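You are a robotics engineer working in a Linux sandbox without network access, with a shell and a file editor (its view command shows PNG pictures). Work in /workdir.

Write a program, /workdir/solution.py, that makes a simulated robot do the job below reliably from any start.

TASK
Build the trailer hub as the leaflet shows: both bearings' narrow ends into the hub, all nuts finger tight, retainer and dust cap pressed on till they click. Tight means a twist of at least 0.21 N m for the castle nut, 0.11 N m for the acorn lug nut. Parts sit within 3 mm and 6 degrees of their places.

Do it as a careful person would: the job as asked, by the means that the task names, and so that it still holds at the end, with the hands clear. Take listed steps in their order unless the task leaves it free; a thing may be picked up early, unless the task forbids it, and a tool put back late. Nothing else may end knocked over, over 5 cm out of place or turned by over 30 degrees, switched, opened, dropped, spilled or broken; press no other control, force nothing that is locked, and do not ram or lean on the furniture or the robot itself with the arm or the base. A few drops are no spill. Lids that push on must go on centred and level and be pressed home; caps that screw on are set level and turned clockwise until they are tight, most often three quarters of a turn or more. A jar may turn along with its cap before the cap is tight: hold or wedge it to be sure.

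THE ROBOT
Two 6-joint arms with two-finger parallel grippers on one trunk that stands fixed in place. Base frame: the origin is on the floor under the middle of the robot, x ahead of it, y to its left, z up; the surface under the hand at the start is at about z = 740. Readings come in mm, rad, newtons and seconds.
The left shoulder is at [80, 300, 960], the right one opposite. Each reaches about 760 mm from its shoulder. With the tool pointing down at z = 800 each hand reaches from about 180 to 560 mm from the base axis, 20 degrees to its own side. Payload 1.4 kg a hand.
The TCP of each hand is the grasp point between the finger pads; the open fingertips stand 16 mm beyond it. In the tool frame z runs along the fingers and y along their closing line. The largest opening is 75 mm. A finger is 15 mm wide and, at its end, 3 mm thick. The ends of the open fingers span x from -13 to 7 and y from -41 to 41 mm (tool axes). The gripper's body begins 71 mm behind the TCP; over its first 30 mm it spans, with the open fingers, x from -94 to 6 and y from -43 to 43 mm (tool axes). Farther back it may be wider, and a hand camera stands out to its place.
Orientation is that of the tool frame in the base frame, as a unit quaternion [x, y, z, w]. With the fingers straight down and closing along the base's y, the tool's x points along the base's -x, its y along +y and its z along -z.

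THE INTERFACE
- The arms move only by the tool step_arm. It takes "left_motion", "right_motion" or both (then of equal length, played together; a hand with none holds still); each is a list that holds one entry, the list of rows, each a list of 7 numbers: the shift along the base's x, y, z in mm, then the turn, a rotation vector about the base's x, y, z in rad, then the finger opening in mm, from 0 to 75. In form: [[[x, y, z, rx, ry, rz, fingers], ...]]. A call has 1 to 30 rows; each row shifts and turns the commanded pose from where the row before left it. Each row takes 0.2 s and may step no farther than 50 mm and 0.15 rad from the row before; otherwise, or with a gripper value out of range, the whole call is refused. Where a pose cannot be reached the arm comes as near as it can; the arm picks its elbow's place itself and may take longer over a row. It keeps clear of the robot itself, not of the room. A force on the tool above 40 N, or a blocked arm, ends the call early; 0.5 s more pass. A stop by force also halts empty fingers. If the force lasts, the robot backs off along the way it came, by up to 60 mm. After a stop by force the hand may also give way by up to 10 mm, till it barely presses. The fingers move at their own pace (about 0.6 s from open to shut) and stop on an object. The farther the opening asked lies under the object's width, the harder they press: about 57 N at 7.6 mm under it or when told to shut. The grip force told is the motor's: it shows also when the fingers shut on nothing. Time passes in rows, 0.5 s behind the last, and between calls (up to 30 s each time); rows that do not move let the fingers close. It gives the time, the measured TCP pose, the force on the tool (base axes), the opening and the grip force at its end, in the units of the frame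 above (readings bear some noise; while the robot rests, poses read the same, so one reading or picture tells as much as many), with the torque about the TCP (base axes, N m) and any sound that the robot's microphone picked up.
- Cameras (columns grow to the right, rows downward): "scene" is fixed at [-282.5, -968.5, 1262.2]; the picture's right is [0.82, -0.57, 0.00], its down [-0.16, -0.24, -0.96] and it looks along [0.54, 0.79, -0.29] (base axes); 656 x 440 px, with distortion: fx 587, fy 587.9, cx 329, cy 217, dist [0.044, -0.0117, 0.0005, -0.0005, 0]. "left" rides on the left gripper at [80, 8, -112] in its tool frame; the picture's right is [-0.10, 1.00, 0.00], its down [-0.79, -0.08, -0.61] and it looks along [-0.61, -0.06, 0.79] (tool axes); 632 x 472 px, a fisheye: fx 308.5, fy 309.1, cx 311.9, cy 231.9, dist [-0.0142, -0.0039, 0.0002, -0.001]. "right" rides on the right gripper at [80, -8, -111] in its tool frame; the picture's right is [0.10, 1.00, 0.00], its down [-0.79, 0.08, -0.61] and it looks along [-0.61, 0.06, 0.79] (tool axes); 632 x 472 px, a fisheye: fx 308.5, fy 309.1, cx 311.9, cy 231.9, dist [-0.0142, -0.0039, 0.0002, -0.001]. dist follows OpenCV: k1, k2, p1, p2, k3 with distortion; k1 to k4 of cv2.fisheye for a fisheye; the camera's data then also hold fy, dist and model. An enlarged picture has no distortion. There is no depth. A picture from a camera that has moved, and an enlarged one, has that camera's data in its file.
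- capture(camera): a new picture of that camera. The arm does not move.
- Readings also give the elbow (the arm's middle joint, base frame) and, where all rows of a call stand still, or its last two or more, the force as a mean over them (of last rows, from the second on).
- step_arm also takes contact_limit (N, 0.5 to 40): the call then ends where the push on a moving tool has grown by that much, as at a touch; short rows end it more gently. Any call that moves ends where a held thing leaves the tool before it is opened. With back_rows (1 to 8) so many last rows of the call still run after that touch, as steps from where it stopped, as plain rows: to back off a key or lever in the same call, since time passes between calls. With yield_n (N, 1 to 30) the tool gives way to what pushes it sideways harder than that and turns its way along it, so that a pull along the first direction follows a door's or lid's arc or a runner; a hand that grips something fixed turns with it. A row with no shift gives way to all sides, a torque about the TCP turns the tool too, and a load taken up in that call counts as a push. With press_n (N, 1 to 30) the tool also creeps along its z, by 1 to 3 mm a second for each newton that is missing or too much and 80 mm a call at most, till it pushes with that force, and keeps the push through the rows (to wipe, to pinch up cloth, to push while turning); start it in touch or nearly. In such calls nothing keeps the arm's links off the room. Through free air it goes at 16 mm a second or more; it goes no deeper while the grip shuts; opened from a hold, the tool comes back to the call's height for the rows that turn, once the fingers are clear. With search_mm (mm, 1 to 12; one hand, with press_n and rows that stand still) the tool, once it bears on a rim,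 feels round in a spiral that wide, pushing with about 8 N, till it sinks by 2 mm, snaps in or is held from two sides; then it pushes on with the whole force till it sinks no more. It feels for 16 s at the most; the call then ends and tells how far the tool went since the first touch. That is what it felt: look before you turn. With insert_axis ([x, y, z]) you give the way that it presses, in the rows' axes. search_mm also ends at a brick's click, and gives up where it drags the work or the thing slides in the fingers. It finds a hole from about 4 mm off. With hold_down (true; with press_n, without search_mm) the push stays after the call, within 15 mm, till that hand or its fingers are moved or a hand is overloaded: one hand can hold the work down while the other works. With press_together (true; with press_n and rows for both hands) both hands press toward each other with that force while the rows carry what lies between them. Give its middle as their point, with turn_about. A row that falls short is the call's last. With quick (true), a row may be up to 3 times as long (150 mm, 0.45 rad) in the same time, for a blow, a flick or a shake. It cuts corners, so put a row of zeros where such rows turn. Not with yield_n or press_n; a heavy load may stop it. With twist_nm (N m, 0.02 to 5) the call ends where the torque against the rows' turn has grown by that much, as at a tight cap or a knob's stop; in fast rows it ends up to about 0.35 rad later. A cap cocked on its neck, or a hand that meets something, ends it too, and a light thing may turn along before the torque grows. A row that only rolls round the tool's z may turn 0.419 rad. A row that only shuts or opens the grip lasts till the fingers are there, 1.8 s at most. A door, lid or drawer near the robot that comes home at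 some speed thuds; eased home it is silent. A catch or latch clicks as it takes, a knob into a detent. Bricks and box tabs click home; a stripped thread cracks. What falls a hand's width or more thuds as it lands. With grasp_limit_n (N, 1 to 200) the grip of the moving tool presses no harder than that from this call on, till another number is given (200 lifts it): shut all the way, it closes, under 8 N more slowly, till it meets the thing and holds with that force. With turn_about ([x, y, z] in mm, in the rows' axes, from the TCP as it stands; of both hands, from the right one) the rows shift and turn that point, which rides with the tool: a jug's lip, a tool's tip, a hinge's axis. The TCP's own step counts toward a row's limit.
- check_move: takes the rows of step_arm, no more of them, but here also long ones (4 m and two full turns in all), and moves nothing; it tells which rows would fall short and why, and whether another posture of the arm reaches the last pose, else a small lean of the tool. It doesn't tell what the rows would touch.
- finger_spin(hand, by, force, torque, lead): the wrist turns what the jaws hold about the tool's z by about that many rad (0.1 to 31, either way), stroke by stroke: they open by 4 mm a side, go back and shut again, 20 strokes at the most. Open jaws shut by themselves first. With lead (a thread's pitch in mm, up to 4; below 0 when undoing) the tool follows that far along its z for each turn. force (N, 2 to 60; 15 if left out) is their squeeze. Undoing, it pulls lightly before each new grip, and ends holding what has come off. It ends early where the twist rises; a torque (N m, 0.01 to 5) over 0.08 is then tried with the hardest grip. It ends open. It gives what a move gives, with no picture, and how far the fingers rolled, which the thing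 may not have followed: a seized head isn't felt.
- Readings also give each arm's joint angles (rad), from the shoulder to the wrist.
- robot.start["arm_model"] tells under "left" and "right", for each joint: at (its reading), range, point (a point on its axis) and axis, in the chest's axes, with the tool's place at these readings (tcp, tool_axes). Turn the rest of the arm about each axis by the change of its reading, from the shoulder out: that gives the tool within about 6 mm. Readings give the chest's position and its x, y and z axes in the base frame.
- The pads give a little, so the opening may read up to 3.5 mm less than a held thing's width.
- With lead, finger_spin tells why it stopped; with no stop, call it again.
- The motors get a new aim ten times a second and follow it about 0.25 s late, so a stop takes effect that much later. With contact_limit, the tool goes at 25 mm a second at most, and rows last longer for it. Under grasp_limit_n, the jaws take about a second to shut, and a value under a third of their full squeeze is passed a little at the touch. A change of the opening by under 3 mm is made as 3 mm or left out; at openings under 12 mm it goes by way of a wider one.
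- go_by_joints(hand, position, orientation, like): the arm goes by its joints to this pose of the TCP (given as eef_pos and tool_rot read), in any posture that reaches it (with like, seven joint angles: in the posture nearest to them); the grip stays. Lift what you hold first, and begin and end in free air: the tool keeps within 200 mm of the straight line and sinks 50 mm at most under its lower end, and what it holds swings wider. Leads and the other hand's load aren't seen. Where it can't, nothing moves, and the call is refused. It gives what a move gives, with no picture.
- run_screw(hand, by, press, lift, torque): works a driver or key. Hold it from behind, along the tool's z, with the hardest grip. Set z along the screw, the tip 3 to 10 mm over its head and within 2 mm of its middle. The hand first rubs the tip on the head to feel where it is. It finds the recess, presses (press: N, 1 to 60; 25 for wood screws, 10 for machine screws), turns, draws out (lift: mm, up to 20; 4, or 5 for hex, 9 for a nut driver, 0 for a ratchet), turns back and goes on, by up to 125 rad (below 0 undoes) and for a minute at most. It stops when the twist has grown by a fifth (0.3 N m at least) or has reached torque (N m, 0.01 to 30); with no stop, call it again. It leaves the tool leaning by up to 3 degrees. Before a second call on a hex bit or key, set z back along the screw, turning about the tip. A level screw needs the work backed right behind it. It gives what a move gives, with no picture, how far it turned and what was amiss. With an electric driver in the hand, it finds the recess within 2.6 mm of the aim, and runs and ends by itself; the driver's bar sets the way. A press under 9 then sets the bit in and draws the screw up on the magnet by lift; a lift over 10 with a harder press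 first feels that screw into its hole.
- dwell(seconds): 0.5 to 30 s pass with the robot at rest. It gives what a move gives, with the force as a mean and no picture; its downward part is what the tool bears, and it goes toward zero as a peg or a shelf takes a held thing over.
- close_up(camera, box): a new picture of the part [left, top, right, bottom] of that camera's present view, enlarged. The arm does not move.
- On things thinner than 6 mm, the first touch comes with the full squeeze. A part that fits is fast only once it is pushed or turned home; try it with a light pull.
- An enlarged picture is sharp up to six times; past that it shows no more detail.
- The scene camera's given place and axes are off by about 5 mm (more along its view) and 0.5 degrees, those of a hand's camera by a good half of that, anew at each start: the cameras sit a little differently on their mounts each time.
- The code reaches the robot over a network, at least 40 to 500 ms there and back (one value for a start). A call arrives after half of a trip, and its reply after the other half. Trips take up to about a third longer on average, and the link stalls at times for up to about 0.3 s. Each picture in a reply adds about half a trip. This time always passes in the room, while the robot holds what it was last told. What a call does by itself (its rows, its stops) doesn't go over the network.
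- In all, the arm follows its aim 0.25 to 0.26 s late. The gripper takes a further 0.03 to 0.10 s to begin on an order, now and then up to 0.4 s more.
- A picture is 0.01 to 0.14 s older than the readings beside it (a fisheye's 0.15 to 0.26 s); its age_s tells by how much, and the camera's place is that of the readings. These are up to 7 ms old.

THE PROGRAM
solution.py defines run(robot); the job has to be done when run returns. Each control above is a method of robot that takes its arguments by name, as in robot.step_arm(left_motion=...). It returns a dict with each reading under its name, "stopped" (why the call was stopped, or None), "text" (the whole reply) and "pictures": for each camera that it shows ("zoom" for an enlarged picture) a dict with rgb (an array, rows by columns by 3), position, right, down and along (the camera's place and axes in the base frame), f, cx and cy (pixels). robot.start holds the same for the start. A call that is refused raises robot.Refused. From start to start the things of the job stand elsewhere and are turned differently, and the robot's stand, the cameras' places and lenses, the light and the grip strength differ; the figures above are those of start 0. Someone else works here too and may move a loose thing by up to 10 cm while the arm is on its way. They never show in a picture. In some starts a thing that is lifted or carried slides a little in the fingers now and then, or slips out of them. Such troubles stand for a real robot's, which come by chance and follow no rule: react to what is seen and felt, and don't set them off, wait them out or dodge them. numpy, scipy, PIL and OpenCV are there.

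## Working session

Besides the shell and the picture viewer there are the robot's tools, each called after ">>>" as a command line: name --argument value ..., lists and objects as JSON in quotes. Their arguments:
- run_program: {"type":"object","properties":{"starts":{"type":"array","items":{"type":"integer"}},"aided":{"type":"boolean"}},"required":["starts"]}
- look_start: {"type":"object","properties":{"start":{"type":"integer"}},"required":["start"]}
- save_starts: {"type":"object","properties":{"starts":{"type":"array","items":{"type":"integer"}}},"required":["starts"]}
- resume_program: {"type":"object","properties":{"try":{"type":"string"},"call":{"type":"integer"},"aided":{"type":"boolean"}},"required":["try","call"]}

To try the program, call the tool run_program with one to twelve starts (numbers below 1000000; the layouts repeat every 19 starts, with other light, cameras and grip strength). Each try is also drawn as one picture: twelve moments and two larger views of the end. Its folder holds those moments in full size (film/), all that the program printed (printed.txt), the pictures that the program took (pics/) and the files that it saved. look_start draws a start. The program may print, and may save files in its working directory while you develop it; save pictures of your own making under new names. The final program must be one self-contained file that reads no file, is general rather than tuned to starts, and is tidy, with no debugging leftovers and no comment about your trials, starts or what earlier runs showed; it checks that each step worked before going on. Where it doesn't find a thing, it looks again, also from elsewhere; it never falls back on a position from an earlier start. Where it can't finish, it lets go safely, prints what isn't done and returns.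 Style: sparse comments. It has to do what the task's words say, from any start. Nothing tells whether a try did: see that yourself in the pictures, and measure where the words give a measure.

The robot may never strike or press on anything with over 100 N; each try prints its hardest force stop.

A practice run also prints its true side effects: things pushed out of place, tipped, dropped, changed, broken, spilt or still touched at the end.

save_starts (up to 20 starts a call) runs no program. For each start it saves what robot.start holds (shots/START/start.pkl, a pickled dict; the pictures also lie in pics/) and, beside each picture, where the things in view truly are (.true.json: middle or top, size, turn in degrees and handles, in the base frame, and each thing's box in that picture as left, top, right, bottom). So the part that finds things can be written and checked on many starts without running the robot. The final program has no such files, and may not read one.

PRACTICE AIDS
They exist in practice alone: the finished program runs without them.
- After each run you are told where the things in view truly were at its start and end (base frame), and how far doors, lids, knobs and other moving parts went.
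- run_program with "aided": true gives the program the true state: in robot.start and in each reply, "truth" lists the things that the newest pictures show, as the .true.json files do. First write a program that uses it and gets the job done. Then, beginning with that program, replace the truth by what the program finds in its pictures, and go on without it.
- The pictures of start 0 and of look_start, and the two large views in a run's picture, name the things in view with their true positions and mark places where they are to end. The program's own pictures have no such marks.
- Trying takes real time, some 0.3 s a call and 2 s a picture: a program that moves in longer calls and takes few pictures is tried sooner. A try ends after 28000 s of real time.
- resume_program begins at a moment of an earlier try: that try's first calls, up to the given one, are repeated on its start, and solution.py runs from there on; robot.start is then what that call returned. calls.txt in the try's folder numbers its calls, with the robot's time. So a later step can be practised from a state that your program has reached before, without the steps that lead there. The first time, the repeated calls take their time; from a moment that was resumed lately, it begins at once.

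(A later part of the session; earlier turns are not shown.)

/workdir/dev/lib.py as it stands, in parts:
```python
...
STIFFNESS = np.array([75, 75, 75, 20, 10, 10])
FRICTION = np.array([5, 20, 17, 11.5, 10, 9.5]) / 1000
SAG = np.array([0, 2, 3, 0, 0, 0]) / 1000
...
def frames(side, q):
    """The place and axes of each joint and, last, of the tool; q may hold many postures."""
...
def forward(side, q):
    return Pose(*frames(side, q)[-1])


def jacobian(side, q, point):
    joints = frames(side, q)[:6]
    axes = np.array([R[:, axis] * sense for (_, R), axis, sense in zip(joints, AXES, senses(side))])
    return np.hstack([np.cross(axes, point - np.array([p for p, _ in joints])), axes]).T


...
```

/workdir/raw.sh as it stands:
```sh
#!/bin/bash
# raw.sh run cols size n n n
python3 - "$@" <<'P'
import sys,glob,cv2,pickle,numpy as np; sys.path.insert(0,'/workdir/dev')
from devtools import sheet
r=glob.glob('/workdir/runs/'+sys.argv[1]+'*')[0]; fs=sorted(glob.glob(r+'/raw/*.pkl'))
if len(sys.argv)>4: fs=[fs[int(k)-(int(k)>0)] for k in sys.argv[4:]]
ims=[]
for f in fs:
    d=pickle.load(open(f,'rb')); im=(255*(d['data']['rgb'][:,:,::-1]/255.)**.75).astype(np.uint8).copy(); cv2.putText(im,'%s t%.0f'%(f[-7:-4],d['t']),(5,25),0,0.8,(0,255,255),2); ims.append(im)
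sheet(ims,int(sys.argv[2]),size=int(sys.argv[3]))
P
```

```bash
cd /workdir && python3 -c "
import cv2,numpy as np
a=cv2.imread('/tmp/m0.png');b=cv2.imread('/tmp/m5.png');w=max(a.shape[1],b.shape[1])
cv2.imwrite('/tmp/m.png',np.vstack([np.pad(i,((0,0),(0,w-i.shape[1]),(0,0))) for i in (a,b)]))"; cat runs/047*/log.txt | cut -c1-220 | head -150
```

```text
 700.5 stud 3 [456.54 224.65 739.86] [(array([306.92, 217.42, 750.  ]), 0), (array([482.82, -19.34, 750.  ]), 0), (array([228.85, 117.63, 750.  ]), 0), (array([535.25, 159.49, 750.  ]), 0), (array([ 423.01, -220.69,  750
 700.5 restage lug nut [306.92 217.42 750.  ] [(np.float64(6.745357693389657), 'left'), (np.float64(7.235581164532582), 'right')] rests [np.float64(0.3), np.float64(0.4), np.float64(0.4), np.float64(0.4), np.float64(0.6)
 700.5   travel right [ 340.96 -453.34 1173.83] attempts 0 n 30
 707.2   travel left [305.37 216.55 806.2 ] attempts 98 n 100
 720.7   see lug nut (array([ 2.76, -2.37, -2.63]), 90.5) 0.59
 722.9   see lug nut (array([-0.54, -1.57,  2.72]), 92.6) 0.74
 724.8    settle [ 1.71 -1.67 -0.22 -0.17 -0.18  0.01] [ 1.65 -0.   -4.55 -7.25  0.   -5.13]
 725.9    settle [-1.77  2.16 -1.05  0.52  0.6   0.21] [-3.82  7.77  0.   11.04  0.    4.18]
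 727.0    settle [-0.11  0.43 -0.59  0.09  0.13  0.09] [-1.67  2.56  0.    0.    0.    0.  ]
 728.1   gripping, miss [ 0.2  -0.9   0.66]
 731.5   lifted lug nut w 20.80 52.80
 731.5   feel lug nut [ 2.15 -0.32  1.41] [-0.15  0.44  0.32] 0.69 w 20.80
 731.5   travel left [315.96  31.64 804.74] attempts 0 n 48
 746.8   see lug nut (array([-0.73, -0.53,  0.83]), 91.7) 0.63
 746.8   put lug nut [311.48  36.2  760.35] [-0.3   0.95 -0.03]
 746.8    truth acorn lug nut [317.0, 46.0, 760.0] yaw -161.00 tilt 93 [749.0, 771.0]
 746.8    truth acorn lug nut [437.0, -206.0, 750.0] yaw 149.00 tilt 93 [739.0, 761.0]
 746.8    truth acorn lug nut [486.0, -3.0, 750.0] yaw -9.00 tilt 92 [735.0, 765.0]
 746.8    truth acorn lug nut [235.0, 125.0, 750.0] yaw -42.00 tilt 93 [739.0, 761.0]
 746.8    truth acorn lug nut [533.0, 172.0, 750.0] yaw 120.00 tilt 93 [739.0, 761.0]
 746.8   travel left [308.8   45.08 814.28] attempts 2 n 65
 755.6   see lug nut (array([ 6.23, -3.61,  2.79]), 93.8) 0.79
 757.5   see lug nut (array([-0.6 , -0.13,  0.17]), 93.6) 0.78
 759.4    settle [-0.44 -0.15 -0.99 -0.08 -0.04  0.06] [ 0.    3.2   0.    0.   -3.67 -3.57]
 760.5    settle [ 0.26 -0.63  1.14 -0.15 -0.33  0.13] [ 0.    0.    0.   -6.59 -3.48  0.  ]
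 761.6    settle [-0.13 -0.34  0.21 -0.05 -0.19  0.13] [0. 0. 0. 0. 0. 0.]
 761.6   gripping, miss [-0.44 -0.45  0.22]
 765.0   lifted lug nut w 20.80 53.40
 765.0   feel lug nut [-0.23 -0.15 -0.14] [0.35 0.52 0.34] 0.68 w 20.80
 765.0 lean -45
 765.0 SAVED lugheld0 after call 34
 765.0   travel left [456.7  233.45 916.41] attempts 25 n 52
 774.5   feel lug nut [-0.45 -0.17  0.42] [ 0.13 -0.4   0.12] 0.63 w 20.80
 774.5   hub [-0.64 -0.65  1.45] tilt 0.98 spun 0.32 0.81
 774.5   align [-1.29  3.37 15.07] 1.63
 774.5      cmp lug nut rel [  1.42   2.64 163.4 ] true [453.0, 237.0, 903.0] tilt 2 hub [([400.0, 250.0, 834.0], 110.0)] toolx [ 0.   -0.73  0.69]
 776.5    settle [-2.68 -0.62  0.45 -0.82  0.51  0.15] [ 0.    0.    0.   14.6  -2.31 -1.79]
 777.5    settle [-1.15 -0.32 -0.12 -0.76  0.23  0.16] [ 0.    2.52  0.    5.55 -2.57  0.  ]
 778.6    settle [-0.82 -0.25  0.21 -0.73  0.07  0.15] [ 0.    0.    0.    4.61 -2.28 -1.91]
 779.7   feel lug nut [-0.35 -0.04  0.36] [-0.09 -0.36 -0.1 ] 0.72 w 20.80
 779.7   hub [-0.77 -1.97  1.23] tilt 1.03 spun -0.45 0.87
 779.7   align [-2.29  3.04 -0.81] 0.99
 779.7      cmp lug nut rel [  0.99   2.01 147.51] true [453.0, 236.0, 887.0] tilt 1 hub [([400.0, 250.0, 834.0], 110.0)] toolx [ 0.01 -0.72  0.69]
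 781.5    settle [-3.14 -1.63  0.39 -0.87  0.69  0.01] [ 0.    3.91  0.   16.85 -9.22 -4.41]
 782.6    settle [ 1.14 -1.2   1.54 -0.62 -0.28  0.12] [  0.    -3.99  -0.     0.   -11.86   1.71]
 783.7    settle [ 0.08 -0.67  0.44 -0.42  0.03  0.09] [ 0.    0.    0.    0.   -5.75 -1.86]
 784.8   feel lug nut [-0.02  0.04  0.09] [-0.11  0.11 -0.11] 0.68 w 20.80
 784.8   hub [-0.09 -2.18  1.28] tilt 0.95 spun 0.01 0.85
 784.8   align [-1.74  1.71 -2.32] 0.26
 784.8      cmp lug nut rel [  1.29   0.91 146.  ] true [454.0, 235.0, 886.0] tilt 0 hub [([400.0, 250.0, 834.0], 110.0)] toolx [ 0.   -0.71  0.7 ]
 786.6    settle [ 1.04 -0.28  0.83 -0.28 -0.24  0.02] [ 0.   -3.12  0.   -2.74 -4.49  0.  ]
 787.7    settle [ 0.42 -0.79  0.52 -0.32 -0.06 -0.  ] [ 0.    0.    0.    0.   -7.13  0.  ]
 788.8    settle [ 0.03 -0.87  0.7  -0.32 -0.06 -0.  ] [ 0.    0.    0.    1.75 -7.6  -2.25]
 789.9   feel lug nut [ 0.13  0.02 -0.11] [0.01 0.06 0.01] 0.72 w 20.80
 789.9   hub [-0.52 -1.98  1.55] tilt 0.83 spun 0.08 0.79
 789.9   align [-1.36  1.32 -1.98] 0.17
 789.9      cmp lug nut rel [  1.4    0.7  146.35] true [454.0, 235.0, 886.0] tilt 0 hub [([400.0, 250.0, 834.0], 110.0)] toolx [ 0.   -0.71  0.7 ]
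 789.9    settle [ 1.36 -1.32  0.99 -0.09 -0.1   0.  ] [  0.    -0.     0.    -2.95 -12.34   3.19]
 791.5    settle [-0.39 -1.12  0.89 -0.22 -0.11 -0.05] [ 0.   -0.    0.    3.84 -8.87 -5.93]
 792.6    settle [-0.13 -0.1   0.73 -0.13  0.13  0.11] [ 0.   -3.67  0.    3.42  0.    5.16]
 793.7   feel lug nut [-0.13 -0.08  0.11] [ 0.07 -0.11  0.07] 0.71 w 20.80
 793.7   hub [-0.47 -1.65  1.83] tilt 0.90 spun 0.12 0.78
 793.7   align [-1.43  1.04 -1.71] 0.29
 793.7      cmp lug nut rel [  1.42   0.43 146.63] true [454.0, 235.0, 886.0] tilt 0 hub [([400.0, 250.0, 834.0], 110.0)] toolx [-0.   -0.71  0.7 ]
 793.7    settle [ 1.43 -1.04  0.85 -0.11  0.2   0.  ] [  0.     0.     0.    -2.76 -10.22  10.18]
 795.3    settle [-1.63 -1.49  0.69 -0.29  0.53 -0.08] [ 0.    0.    0.   11.36 -7.9   0.  ]
 796.4    settle [-0.45 -1.    0.37 -0.14  0.24 -0.09] [ 0.    0.   -0.    4.42 -5.88  0.  ]
 800.4   sink [  0.96  -0.02 126.74] [-2.1 -0.1  3.8]
 804.5   wriggled [  0.08   1.14 125.97] [-1.7 -1.9  3.1]
 806.0   sink [ -0.42   1.45 126.02] [-2.6  0.6  4.3]
 810.1   wriggled [ -0.31  -1.7  115.96] [-1.4 -2.4  1.3]
 811.0   feel lug nut [ 0.75 -0.03  0.69] [-0.03  1.09 -0.02] 0.69 w 20.50
 811.0   hub [-0.05 -1.68  0.86] tilt 1.09 spun 0.02 0.79
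 811.0   entered [ -0.02  -0.34 116.66] height 116.64 tilt 0.42
 811.0      cmp lug nut rel [  2.58  -0.73 133.98] true [455.0, 234.0, 874.0] tilt 0 hub [([400.0, 250.0, 834.0], 110.0)] toolx [-0.01 -0.73  0.69]
 811.0 SAVED lugon0 after call 66
 811.0   wrench 10 80.00 200.00
 814.8   travel left [456.6  224.81 917.04] attempts 2 n 22
 818.1   see lug nut (array([-0.46, -0.47, -5.18]), 0.3) 0.74
 818.1   regrip [  0.22  -0.58 -25.55] -9.00
 820.3   see lug nut (array([ 0.79, -0.97, -0.37]), 0.1) 0.74
 820.3   regrip [ 0.09 -1.34 -0.18] -0.75
 826.2   stroke 120.46 False w 18.60 drift [-1.   -1.27 -0.53] [-0.03, -0.05, 0.02]
 826.2      truth heel hub [400.0, 250.0, 834.0] y110 t0;  lug nut [455.0, 234.0, 873.0] y-128 t0;
 829.7   see lug nut (array([0.32, 2.95, 0.99]), 0.4) 0.74
 829.7   regrip [ 3.99 -0.86  4.03] 0.44
 831.4   see lug nut (array([ 0.06, -0.29,  0.16]), 0.3) 0.75
 831.4   regrip [ 1.06 -1.01  1.8 ] -0.35
 836.9   stroke 120.45 False w 18.60 drift [-0.93 -3.01 -0.5 ] [0.04, 0.13, 0.05]
 836.9      truth heel hub [400.0, 250.0, 834.0] y110 t0;  lug nut [455.0, 234.0, 873.0] y111 t0;
 840.3   see lug nut (array([-0.39,  0.27, -0.36]), 0.3) 0.71
 840.3   regrip [ 1.1  -1.07 -0.99] 0.07
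 847.4   stroke 120.52 False w 18.60 drift [-0.31 -3.69 -1.1 ] [-0.06, -0.02, 0.03]
 847.4      truth heel hub [400.0, 250.0, 834.0] y110 t0;  lug nut [455.0, 234.0, 872.0] y-11 t0;
 850.9   see lug nut (array([-0.07,  0.49, -0.25]), 0.2) 0.72
 850.9   regrip [ 1.74 -2.39  0.05] -0.73
 857.5   stroke 120.56 False w 18.90 drift [-1.53 -4.56 -1.74] [-0.05, 0.04, 0.07]
 857.5      truth heel hub [400.0, 250.0, 834.0] y110 t0;  lug nut [455.0, 234.0, 872.0] y-131 t0;
 861.0   see lug nut (array([ 0.21, -0.68,  0.98]), 0.5) 0.68
 861.0   regrip [ 1.91 -4.12  2.74] 1.55
 862.7   see lug nut (array([ 0.44, -0.75, -0.62]), 0.2) 0.77
 862.7   regrip [ 1.97 -3.29  1.14] -1.27
 868.2   stroke 120.57 False w 18.60 drift [-3.23 -3.55 -0.39] [0.01, -0.03, 0.04]
 868.2      truth heel hub [400.0, 250.0, 834.0] y110 t0;  lug nut [455.0, 234.0, 871.0] y108 t0;
 871.7   see lug nut (array([ 0.24,  0.84, -0.11]), 0.4) 0.71
 871.7   regrip [ 3.25 -2.58  1.68] -0.06
 873.4   see lug nut (array([-0.06,  0.02,  0.25]), 0.1) 0.69
 873.4   regrip [ 1.74 -0.85  1.82] 0.14
 878.8   stroke 120.52 False w 18.60 drift [-1.23 -3.09 -0.16] [0.02, 0.09, 0.04]
 878.8      truth heel hub [400.0, 250.0, 834.0] y110 t0;  lug nut [455.0, 234.0, 871.0] y-15 t0;
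 882.3   see lug nut (array([-0.64,  0.01,  0.32]), 0.3) 0.75
 882.3   regrip [ 1.95 -0.71 -0.6 ] -0.76
 889.4   stroke 120.66 False w 18.60 drift [-0.8  -3.3  -1.04] [-0.06, 0.04, 0.06]
 889.4      truth heel hub [400.0, 250.0, 834.0] y110 t0;  lug nut [455.0, 234.0, 871.0] y-135 t0;
 892.9   see lug nut (array([ 0.07, -0.  ,  0.24]), 0.3) 0.68
 892.9   regrip [ 1.02 -1.74 -1.9 ] 1.68
 899.5   stroke 120.37 False w 18.60 drift [-1.13 -3.3  -0.34] [0.01, 0.1, 0.07]
 899.5      truth heel hub [400.0, 250.0, 834.0] y110 t0;  lug nut [455.0, 234.0, 870.0] y103 t0;
 903.0   see lug nut (array([0.03, 0.02, 0.05]), 0.1) 0.74
 903.0   regrip [ 1.66 -1.81  0.63] -1.22
 909.3   stroke 120.61 False w 18.60 drift [-0.83 -4.02 -0.33] [0.03, 0.05, 0.06]
 909.3      truth heel hub [400.0, 250.0, 834.0] y110 t0;  lug nut [455.0, 234.0, 870.0] y-16 t0;
 912.8   see lug nut (array([ 0.21, -0.42, -0.02]), 0.2) 0.71
 912.8   regrip [ 0.94 -0.13 -0.59] 0.09
 920.6   stroke 121.42 False w 18.60 drift [-0.55 -2.75 -0.58] [-0.01, 0.01, 0.04]
 920.6      truth heel hub [400.0, 250.0, 834.0] y110 t0;  lug nut [455.0, 234.0, 869.0] y-139 t0;
 924.1   see lug nut (array([-0.5 ,  0.5 , -0.72]), 0.1) 0.75
 924.1   regrip [ 0.52 -1.22 -2.06] -0.45
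 931.6   stroke 120.78 False w 18.60 drift [-1.23 -3.15 -1.3 ] [0.01, -0.05, 0.07]
 931.6      truth heel hub [400.0, 250.0, 834.0] y110 t0;  lug nut [455.0, 234.0, 869.0] y100 t0;
 935.1   see lug nut (array([-0.06, -0.52,  0.73]), 0.7) 0.70
 935.1   regrip [ 0.96 -1.09 -1.58] -0.50
 941.3   stroke 120.57 False w 18.60 drift [-1.16 -2.59 -0.55] [-0.01, -0.01, 0.05]
 941.3      truth heel hub [400.0, 250.0, 834.0] y110 t0;  lug nut [455.0, 234.0, 868.0] y-21 t0;
 944.8   see lug nut (array([0.68, 0.37, 0.38]), 0.5) 0.66
 944.8   regrip [ 0.35 -0.43 -2.41] -0.02
 950.9   stroke 120.52 False w 18.60 drift [-1.35 -2.49 -1.37] [0.05, 0.05, 0.04]
 950.9      truth heel hub [400.0, 250.0, 834.0] y110 t0;  lug nut [455.0, 234.0, 868.0] y-142 t0;
 954.4   see lug nut (array([-0.55,  0.13, -0.13]), 0.4) 0.65
 954.4   regrip [ 1.35 -2.25  0.02] -0.49
 962.1   stroke 121.09 False w 18.60 drift [-2.82 -3.95 -0.93] [0.02, 0.06, 0.06]
 962.1      truth heel hub [400.0, 250.0, 834.0] y110 t0;  lug nut [455.0, 234.0, 868.0] y96 t0;
 965.6   see lug nut (array([-0.77, -0.29,  0.35]), 1.4) 0.69
 965.6   regrip [ 1.71 -3.69  1.39] 1.54
 967.2   see lug nut (array([ 0.83, -2.15, -0.42]), 1.2) 0.70
 967.2   regrip [ 0.2  -1.89  0.98] -1.17
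 973.7    ! ['stopped in row 22 (left hand): the torque grew by the amount asked; the commanded pose is now the measured one']
 973.7   stroke 117.68 True w 18.60 drift [-1.95 -0.12 -0.8 ] [-0.01, -0.1, -0.04]
 973.7      truth heel hub [400.0, 250.0, 834.0] y110 t0;  lug nut [455.0, 234.0, 867.0] y-21 t0;
 977.2   see lug nut (array([0.06, 2.06, 0.97]), 0.3) 0.69
```

View /tmp/m.png

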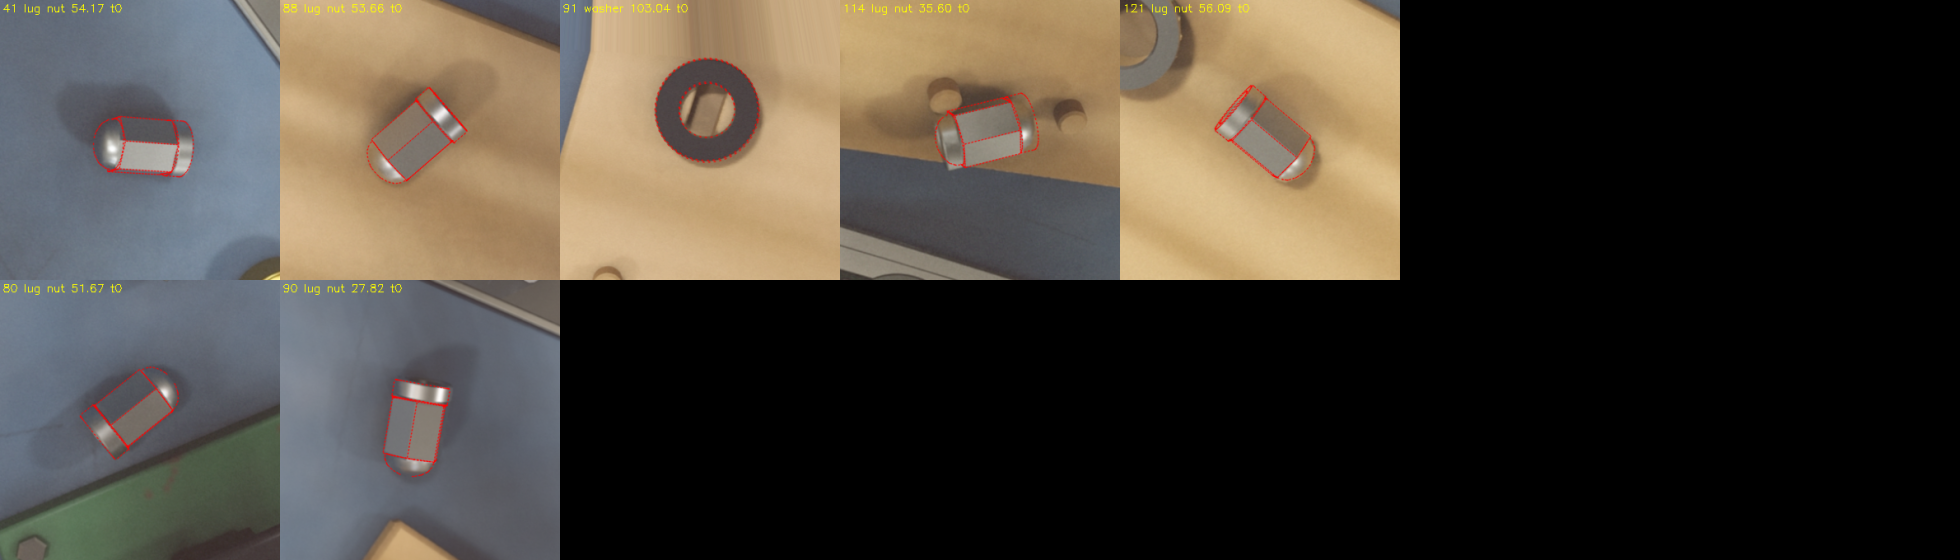

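```bash
cd /workdir && cat runs/047*/log.txt | cut -c1-220 | tail -n +151 | grep -v settle; ./raw.sh 047 4 480 -4 -3 -2 -1
```

```text
 977.2   regrip [0.12 2.69 1.02] 0.38
 984.3   stroke 37.44 False w 18.20 drift [-0.38 -0.06 -0.79] [0.12, 0.09, 0.06]
 984.3      truth heel hub [400.0, 250.0, 834.0] y110 t0;  lug nut [455.0, 234.0, 867.0] y-57 t0;
 987.0   see lug nut (array([-1.18, -0.61, -0.21]), 1.1) 0.71
 987.0   regrip [-0.91 -2.84  2.43] -3.38
 994.0   stroke 178.08 False w 18.90 drift [-1.32  0.32 -1.27] [-0.08, 0.08, 0.01]
 994.0      truth heel hub [400.0, 250.0, 834.0] y110 t0;  lug nut [455.0, 234.0, 866.0] y127 t0;
 998.3   see lug nut (array([ 0.71,  1.16, -0.12]), 0.2) 0.60
 998.3   regrip [ 0.76 -3.33  1.06] 1.54
1005.4   stroke 178.01 False w 20.50 drift [-3.07 -1.7  -0.84] [-0.03, -0.05, 0.08]
1005.4      truth heel hub [400.0, 250.0, 834.0] y110 t0;  lug nut [455.0, 234.0, 866.0] y-4 t0;
1009.7   see lug nut (array([-0.21,  0.3 , -0.08]), 0.5) 0.77
1009.7   regrip [ 0.83 -3.87  0.77] -14.84
1011.8   see lug nut (array([ 0.32, -2.98, -0.09]), 0.3) 0.70
1011.8   regrip [-2.63  1.51 -2.34] -2.42
1015.9    ! ['stopped in row 16 (left hand): the held thing left the tool; the commanded pose is now the measured one']
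1015.9 Traceback (most recent call last):
  File "solution.py", line 7, in run
    try: go(robot)
         ~~^^^^^^^
  File "solution.py", line 26, in go
    B.things.remove(t); B.screw(step,t); B.mounted.append(t); save(B,'lugtight%d'%k)
                        ~~~~~~~^^^^^^^^
  File "/workdir/dev/snap/1798461636/lib.py", line 1771, in screw
    turned, stopped = self.stroke(hand, sweep_, 15, 0.15)
                      ~~~~~~~~~~~^^^^^^^^^^^^^^^^^^^^^^^^
  File "/workdir/dev/snap/1798461636/lib.py", line 1725, in stroke
    hand.follow(postures, wait=5, rest=1, force=-1.5 * Z, grasp_limit_n=squeeze, twist_nm=twist)
    ~~~~~~~~~~~^^^^^^^^^^^^^^^^^^^^^^^^^^^^^^^^^^^^^^^^^^^^^^^^^^^^^^^^^^^^^^^^^^^^^^^^^^^^^^^^^
  File "/workdir/dev/snap/1798461636/lib.py", line 581, in follow
    self.send([self.balanced(self.q)] * wait + aims + aims[-1:] * rest, **options)
    ~~~~~~~~~^^^^^^^^^^^^^^^^^^^^^^^^^^^^^^^^^^^^^^^^^^^^^^^^^^^^^^^^^^^^^^^^^^^^^
  File "/workdir/dev/snap/1798461636/lib.py", line 562, in send
    raise Trouble(self.reply["stopped"] or "the arm fell short")
lib.Trouble: stopped in row 16 (left hand): the held thing left the tool; the commanded pose is now the measured one
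```

View /workdir/runs/047_start2/film.png

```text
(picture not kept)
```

```bash
cd /workdir/dev && cat > t_fric.py <<'P'
import pickle,glob,sys
from lib import *
np.set_printoptions(precision=1,suppress=True,linewidth=200)
def load(f):
    out=[]
    with open(f,'rb') as h:
        while True:
            try: out.append(pickle.load(h))
            except EOFError: return out
rows=[]
for f in sorted(glob.glob('/workdir/runs/04[1-9]*/moves.pkl'))+sorted(glob.glob('/workdir/runs/0[5-9]*/moves.pkl')):
    for m in load(f):
        if m['held']=='hub' or m['adrift'] or np.linalg.norm(m['force'])>14: continue
        side=m['side']; q=m['read']; tool=forward(side,q)
        g=-jacobian(side,q,tool@[-40,0,-100])[2]/100
        a=m['aims']; d=np.zeros(6); prev=np.vstack([m['aim0'],a])
        for k in range(6):
            dd=np.diff(prev[:,k]); dd=dd[abs(dd)>1e-4]
            d[k]=np.sign(dd[-1]) if len(dd) else 0
        rows.append((side,g,d,(a[-1]-q)*1e3,(q-m['before'])*1e3,len(a)))
for k in range(6):
    for side in (1,-1):
        R=[(r[1][k],r[2][k],r[3][k]) for r in rows if r[0]==side and abs(r[4][k])>3 and np.sign(r[4][k])==r[2][k]]
        g,d,e=np.array(R).T; A=np.c_[d,d*abs(g),g,np.ones(len(g))]
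        x=least_squares(lambda x:A@x-e,np.zeros(4),loss='soft_l1').x
        print(k+1,side,len(g),'fric, fric*|g|, g, const',x,'g range',np.percentile(g,[2,98]),'mad',np.median(abs(A@x-e)).round(2),'now',np.median(abs(d*FRICTION[k]*1e3-SAG[k]*1e3-e)).round(2))
P
python3 t_fric.py
```

```text
1 1 336 fric, fric*|g|, g, const [ 5.3  0.   0.  -1. ] g range [-0.  0.] mad 1.78 now 2.03
1 -1 212 fric, fric*|g|, g, const [ 5.4  0.   0.  -1. ] g range [ 0. -0.] mad 2.32 now 2.12
2 1 348 fric, fric*|g|, g, const [-1.7  5.7 -1.9  5.5] g range [2.3 4.5] mad 2.86 now 4.25
2 -1 239 fric, fric*|g|, g, const [-3.4  6.1 -1.3  3.7] g range [2.1 5.1] mad 3.2 now 5.82
3 1 354 fric, fric*|g|, g, const [ 11.6   1.5   4.5 -15.6] g range [1.8 3.3] mad 3.95 now 4.46
3 -1 238 fric, fric*|g|, g, const [11.9  1.7  2.3 -9.9] g range [2.5 3.4] mad 4.4 now 4.52
4 1 372 fric, fric*|g|, g, const [ 9.8  7.4 -3.3  1.1] g range [-0.3  1.2] mad 3.32 now 3.78
4 -1 239 fric, fric*|g|, g, const [11.7  7.2 -0.9 -0. ] g range [-0.   1.2] mad 3.39 now 4.89
5 1 305 fric, fric*|g|, g, const [ 7.1 32.1  1.1  0.6] g range [-0.4  0.4] mad 2.64 now 3.2
5 -1 195 fric, fric*|g|, g, const [ 6.5 37.6  0.1  0.7] g range [-0.2  0.3] mad 3.4 now 4.16
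6 1 318 fric, fric*|g|, g, const [   8.4 1495.   313.2   -0.2] g range [-0.  0.] mad 2.39 now 2.46
6 -1 201 fric, fric*|g|, g, const [   7.3  737.5 -354.8    0.1] g range [-0.  0.] mad 2.6 now 2.82
```

```bash
cd /workdir/dev && cat > t_fric2.py <<'P'
import pickle,glob,sys
from lib import *
np.set_printoptions(precision=2,suppress=True,linewidth=200)
def load(f):
    out=[]
    with open(f,'rb') as h:
        while True:
            try: out.append(pickle.load(h))
            except EOFError: return out
R=[]
for n,f in enumerate(sorted(glob.glob('/workdir/runs/0[3-9]*/moves.pkl'))):
    for m in load(f):
        if m['held']=='hub' or m['adrift'] or np.linalg.norm(m['force'])>14 or len(m['aims'])<2 or abs(m['aims'][-1]-m['aims'][-2]).max()>1e-6: continue
        side=m['side']; q=m['read']; tool=forward(side,q); ch=frames(side,q)
        G=np.array([-jacobian(side,q,p)[2] for p in (tool.p,tool@[100,0,0],tool@[0,0,-100],ch[3][0],ch[2][0],tool@[0,100*side,0])])/100
        G[[1,2,5]]-=G[0]; G[3,3:]=0; G[4,2:]=0
        a=m['aims']; d=np.zeros(6); prev=np.vstack([m['aim0'],a])
        for k in range(6):
            dd=np.diff(prev[:,k]); dd=dd[abs(dd)>1e-4]
            d[k]=np.sign(dd[-1]) if len(dd) else 0
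        mv=(q-m['before'])*1e3
        R.append((G,d,(a[-1]-q)*1e3,(abs(mv)>2.5)&(np.sign(mv)==d),abs(mv),n*2+(side>0)))
G,d,e,ok,mv,run=map(np.array,zip(*R)); print(len(G),ok.sum(0))
def model(x):
    tau=np.einsum('j,njk->nk',np.r_[1,x[:5]],G)
    return d*(x[5:11]+x[11]*abs(tau)/STIFFNESS*75)+x[12:18]+x[18]*tau/STIFFNESS*75
for name,sel in (('all',ok),('small',ok&(mv<25)),('large',ok&(mv>25))):
    fit=least_squares(lambda x:(model(x)-e)[sel],np.r_[-.3,1,.3,.3,0,[5]*6,3,[0]*7],loss='soft_l1'); x=fit.x
    print(name,sel.sum(0),'mass',x[:5],'f0',x[5:11],'mu %.2f'%x[11],'sag',x[12:18],'nu %.2f'%x[18])
    r=model(x)-e; r0=d*FRICTION*1e3-SAG*1e3-e
    print('  mad',np.array([np.median(abs(r[sel[:,k],k])) for k in range(6)]),'now',np.array([np.median(abs(r0[sel[:,k],k])) for k in range(6)]))
    if name=='all':
        for u in np.unique(run)[-16:]:
            s=sel&(run==u)[:,None]; print('   run',u,s.sum(0).min(),'ratio',np.array([np.median((e*d)[s[:,k],k]/(model(x)*d)[s[:,k],k]) for k in range(6)]))
P
python3 t_fric2.py
```

```text
988 [716 776 754 791 675 710]
all [716 776 754 791 675 710] mass [-0.36  0.11  1.64  0.88  0.01] f0 [5.23 4.53 6.94 9.93 7.72 9.45] mu 1.44 sag [-0.98  1.67 -1.33  0.79  0.18 -0.35] nu -0.27
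  mad [2.01 2.92 4.38 3.59 2.47 2.78] now [2.08 4.59 4.54 4.52 3.03 2.93]
   run 58 12 ratio [1.19 0.96 1.   0.93 0.97 0.81]
   run 59 15 ratio [1.01 0.91 0.98 1.01 1.2  0.92]
   run 60 11 ratio [0.84 0.89 1.05 1.13 1.04 0.87]
   run 61 17 ratio [1.44 0.96 0.99 1.06 1.19 1.05]
   run 62 12 ratio [1.13 1.16 1.13 1.05 0.73 0.97]
   run 63 16 ratio [0.97 0.99 0.75 1.04 0.98 0.87]
   run 64 13 ratio [1.45 0.96 1.07 1.07 0.74 0.83]
   run 65 17 ratio [1.16 1.01 0.86 0.82 0.93 1.02]
   run 66 12 ratio [1.4  1.02 1.1  1.16 1.01 1.16]
   run 67 15 ratio [1.07 0.98 1.1  1.2  1.15 0.98]
   run 68 11 ratio [0.97 0.96 1.   0.96 1.08 1.04]
   run 69 15 ratio [1.1  1.01 0.97 1.03 1.07 0.99]
   run 70 12 ratio [1.19 1.1  1.24 1.28 1.05 0.69]
   run 71 17 ratio [0.79 0.96 0.99 1.11 0.8  0.99]
   run 72 1 ratio [0.49 0.91 0.66 0.97 0.46 0.68]
   run 73 27 ratio [0.73 0.99 0.89 0.87 0.78 1.64]
small [ 96 101  66 110 376 304] mass [ -144.77 -2244.91  1486.91  3212.14   298.2 ] f0 [ 4.78 11.63 12.07  8.9   4.85  7.27] mu 0.00 sag [-0.95 -0.52 -4.89  1.79  0.55 -0.28] nu -0.00
  mad [1.65 3.02 4.11 3.73 2.84 2.18] now [1.97 4.08 4.67 4.17 2.8  2.25]
large [620 675 688 681 299 405] mass [-0.34  0.42  0.85  1.38  0.01] f0 [ 5.31  6.32  8.99 10.33  9.15 10.95] mu 1.60 sag [-1.04  1.05 -1.67  0.35 -0.17 -0.58] nu -0.27
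  mad [2.13 2.89 4.37 3.55 2.33 3.2 ] now [2.1  4.77 4.42 4.56 3.33 3.4 ]
```

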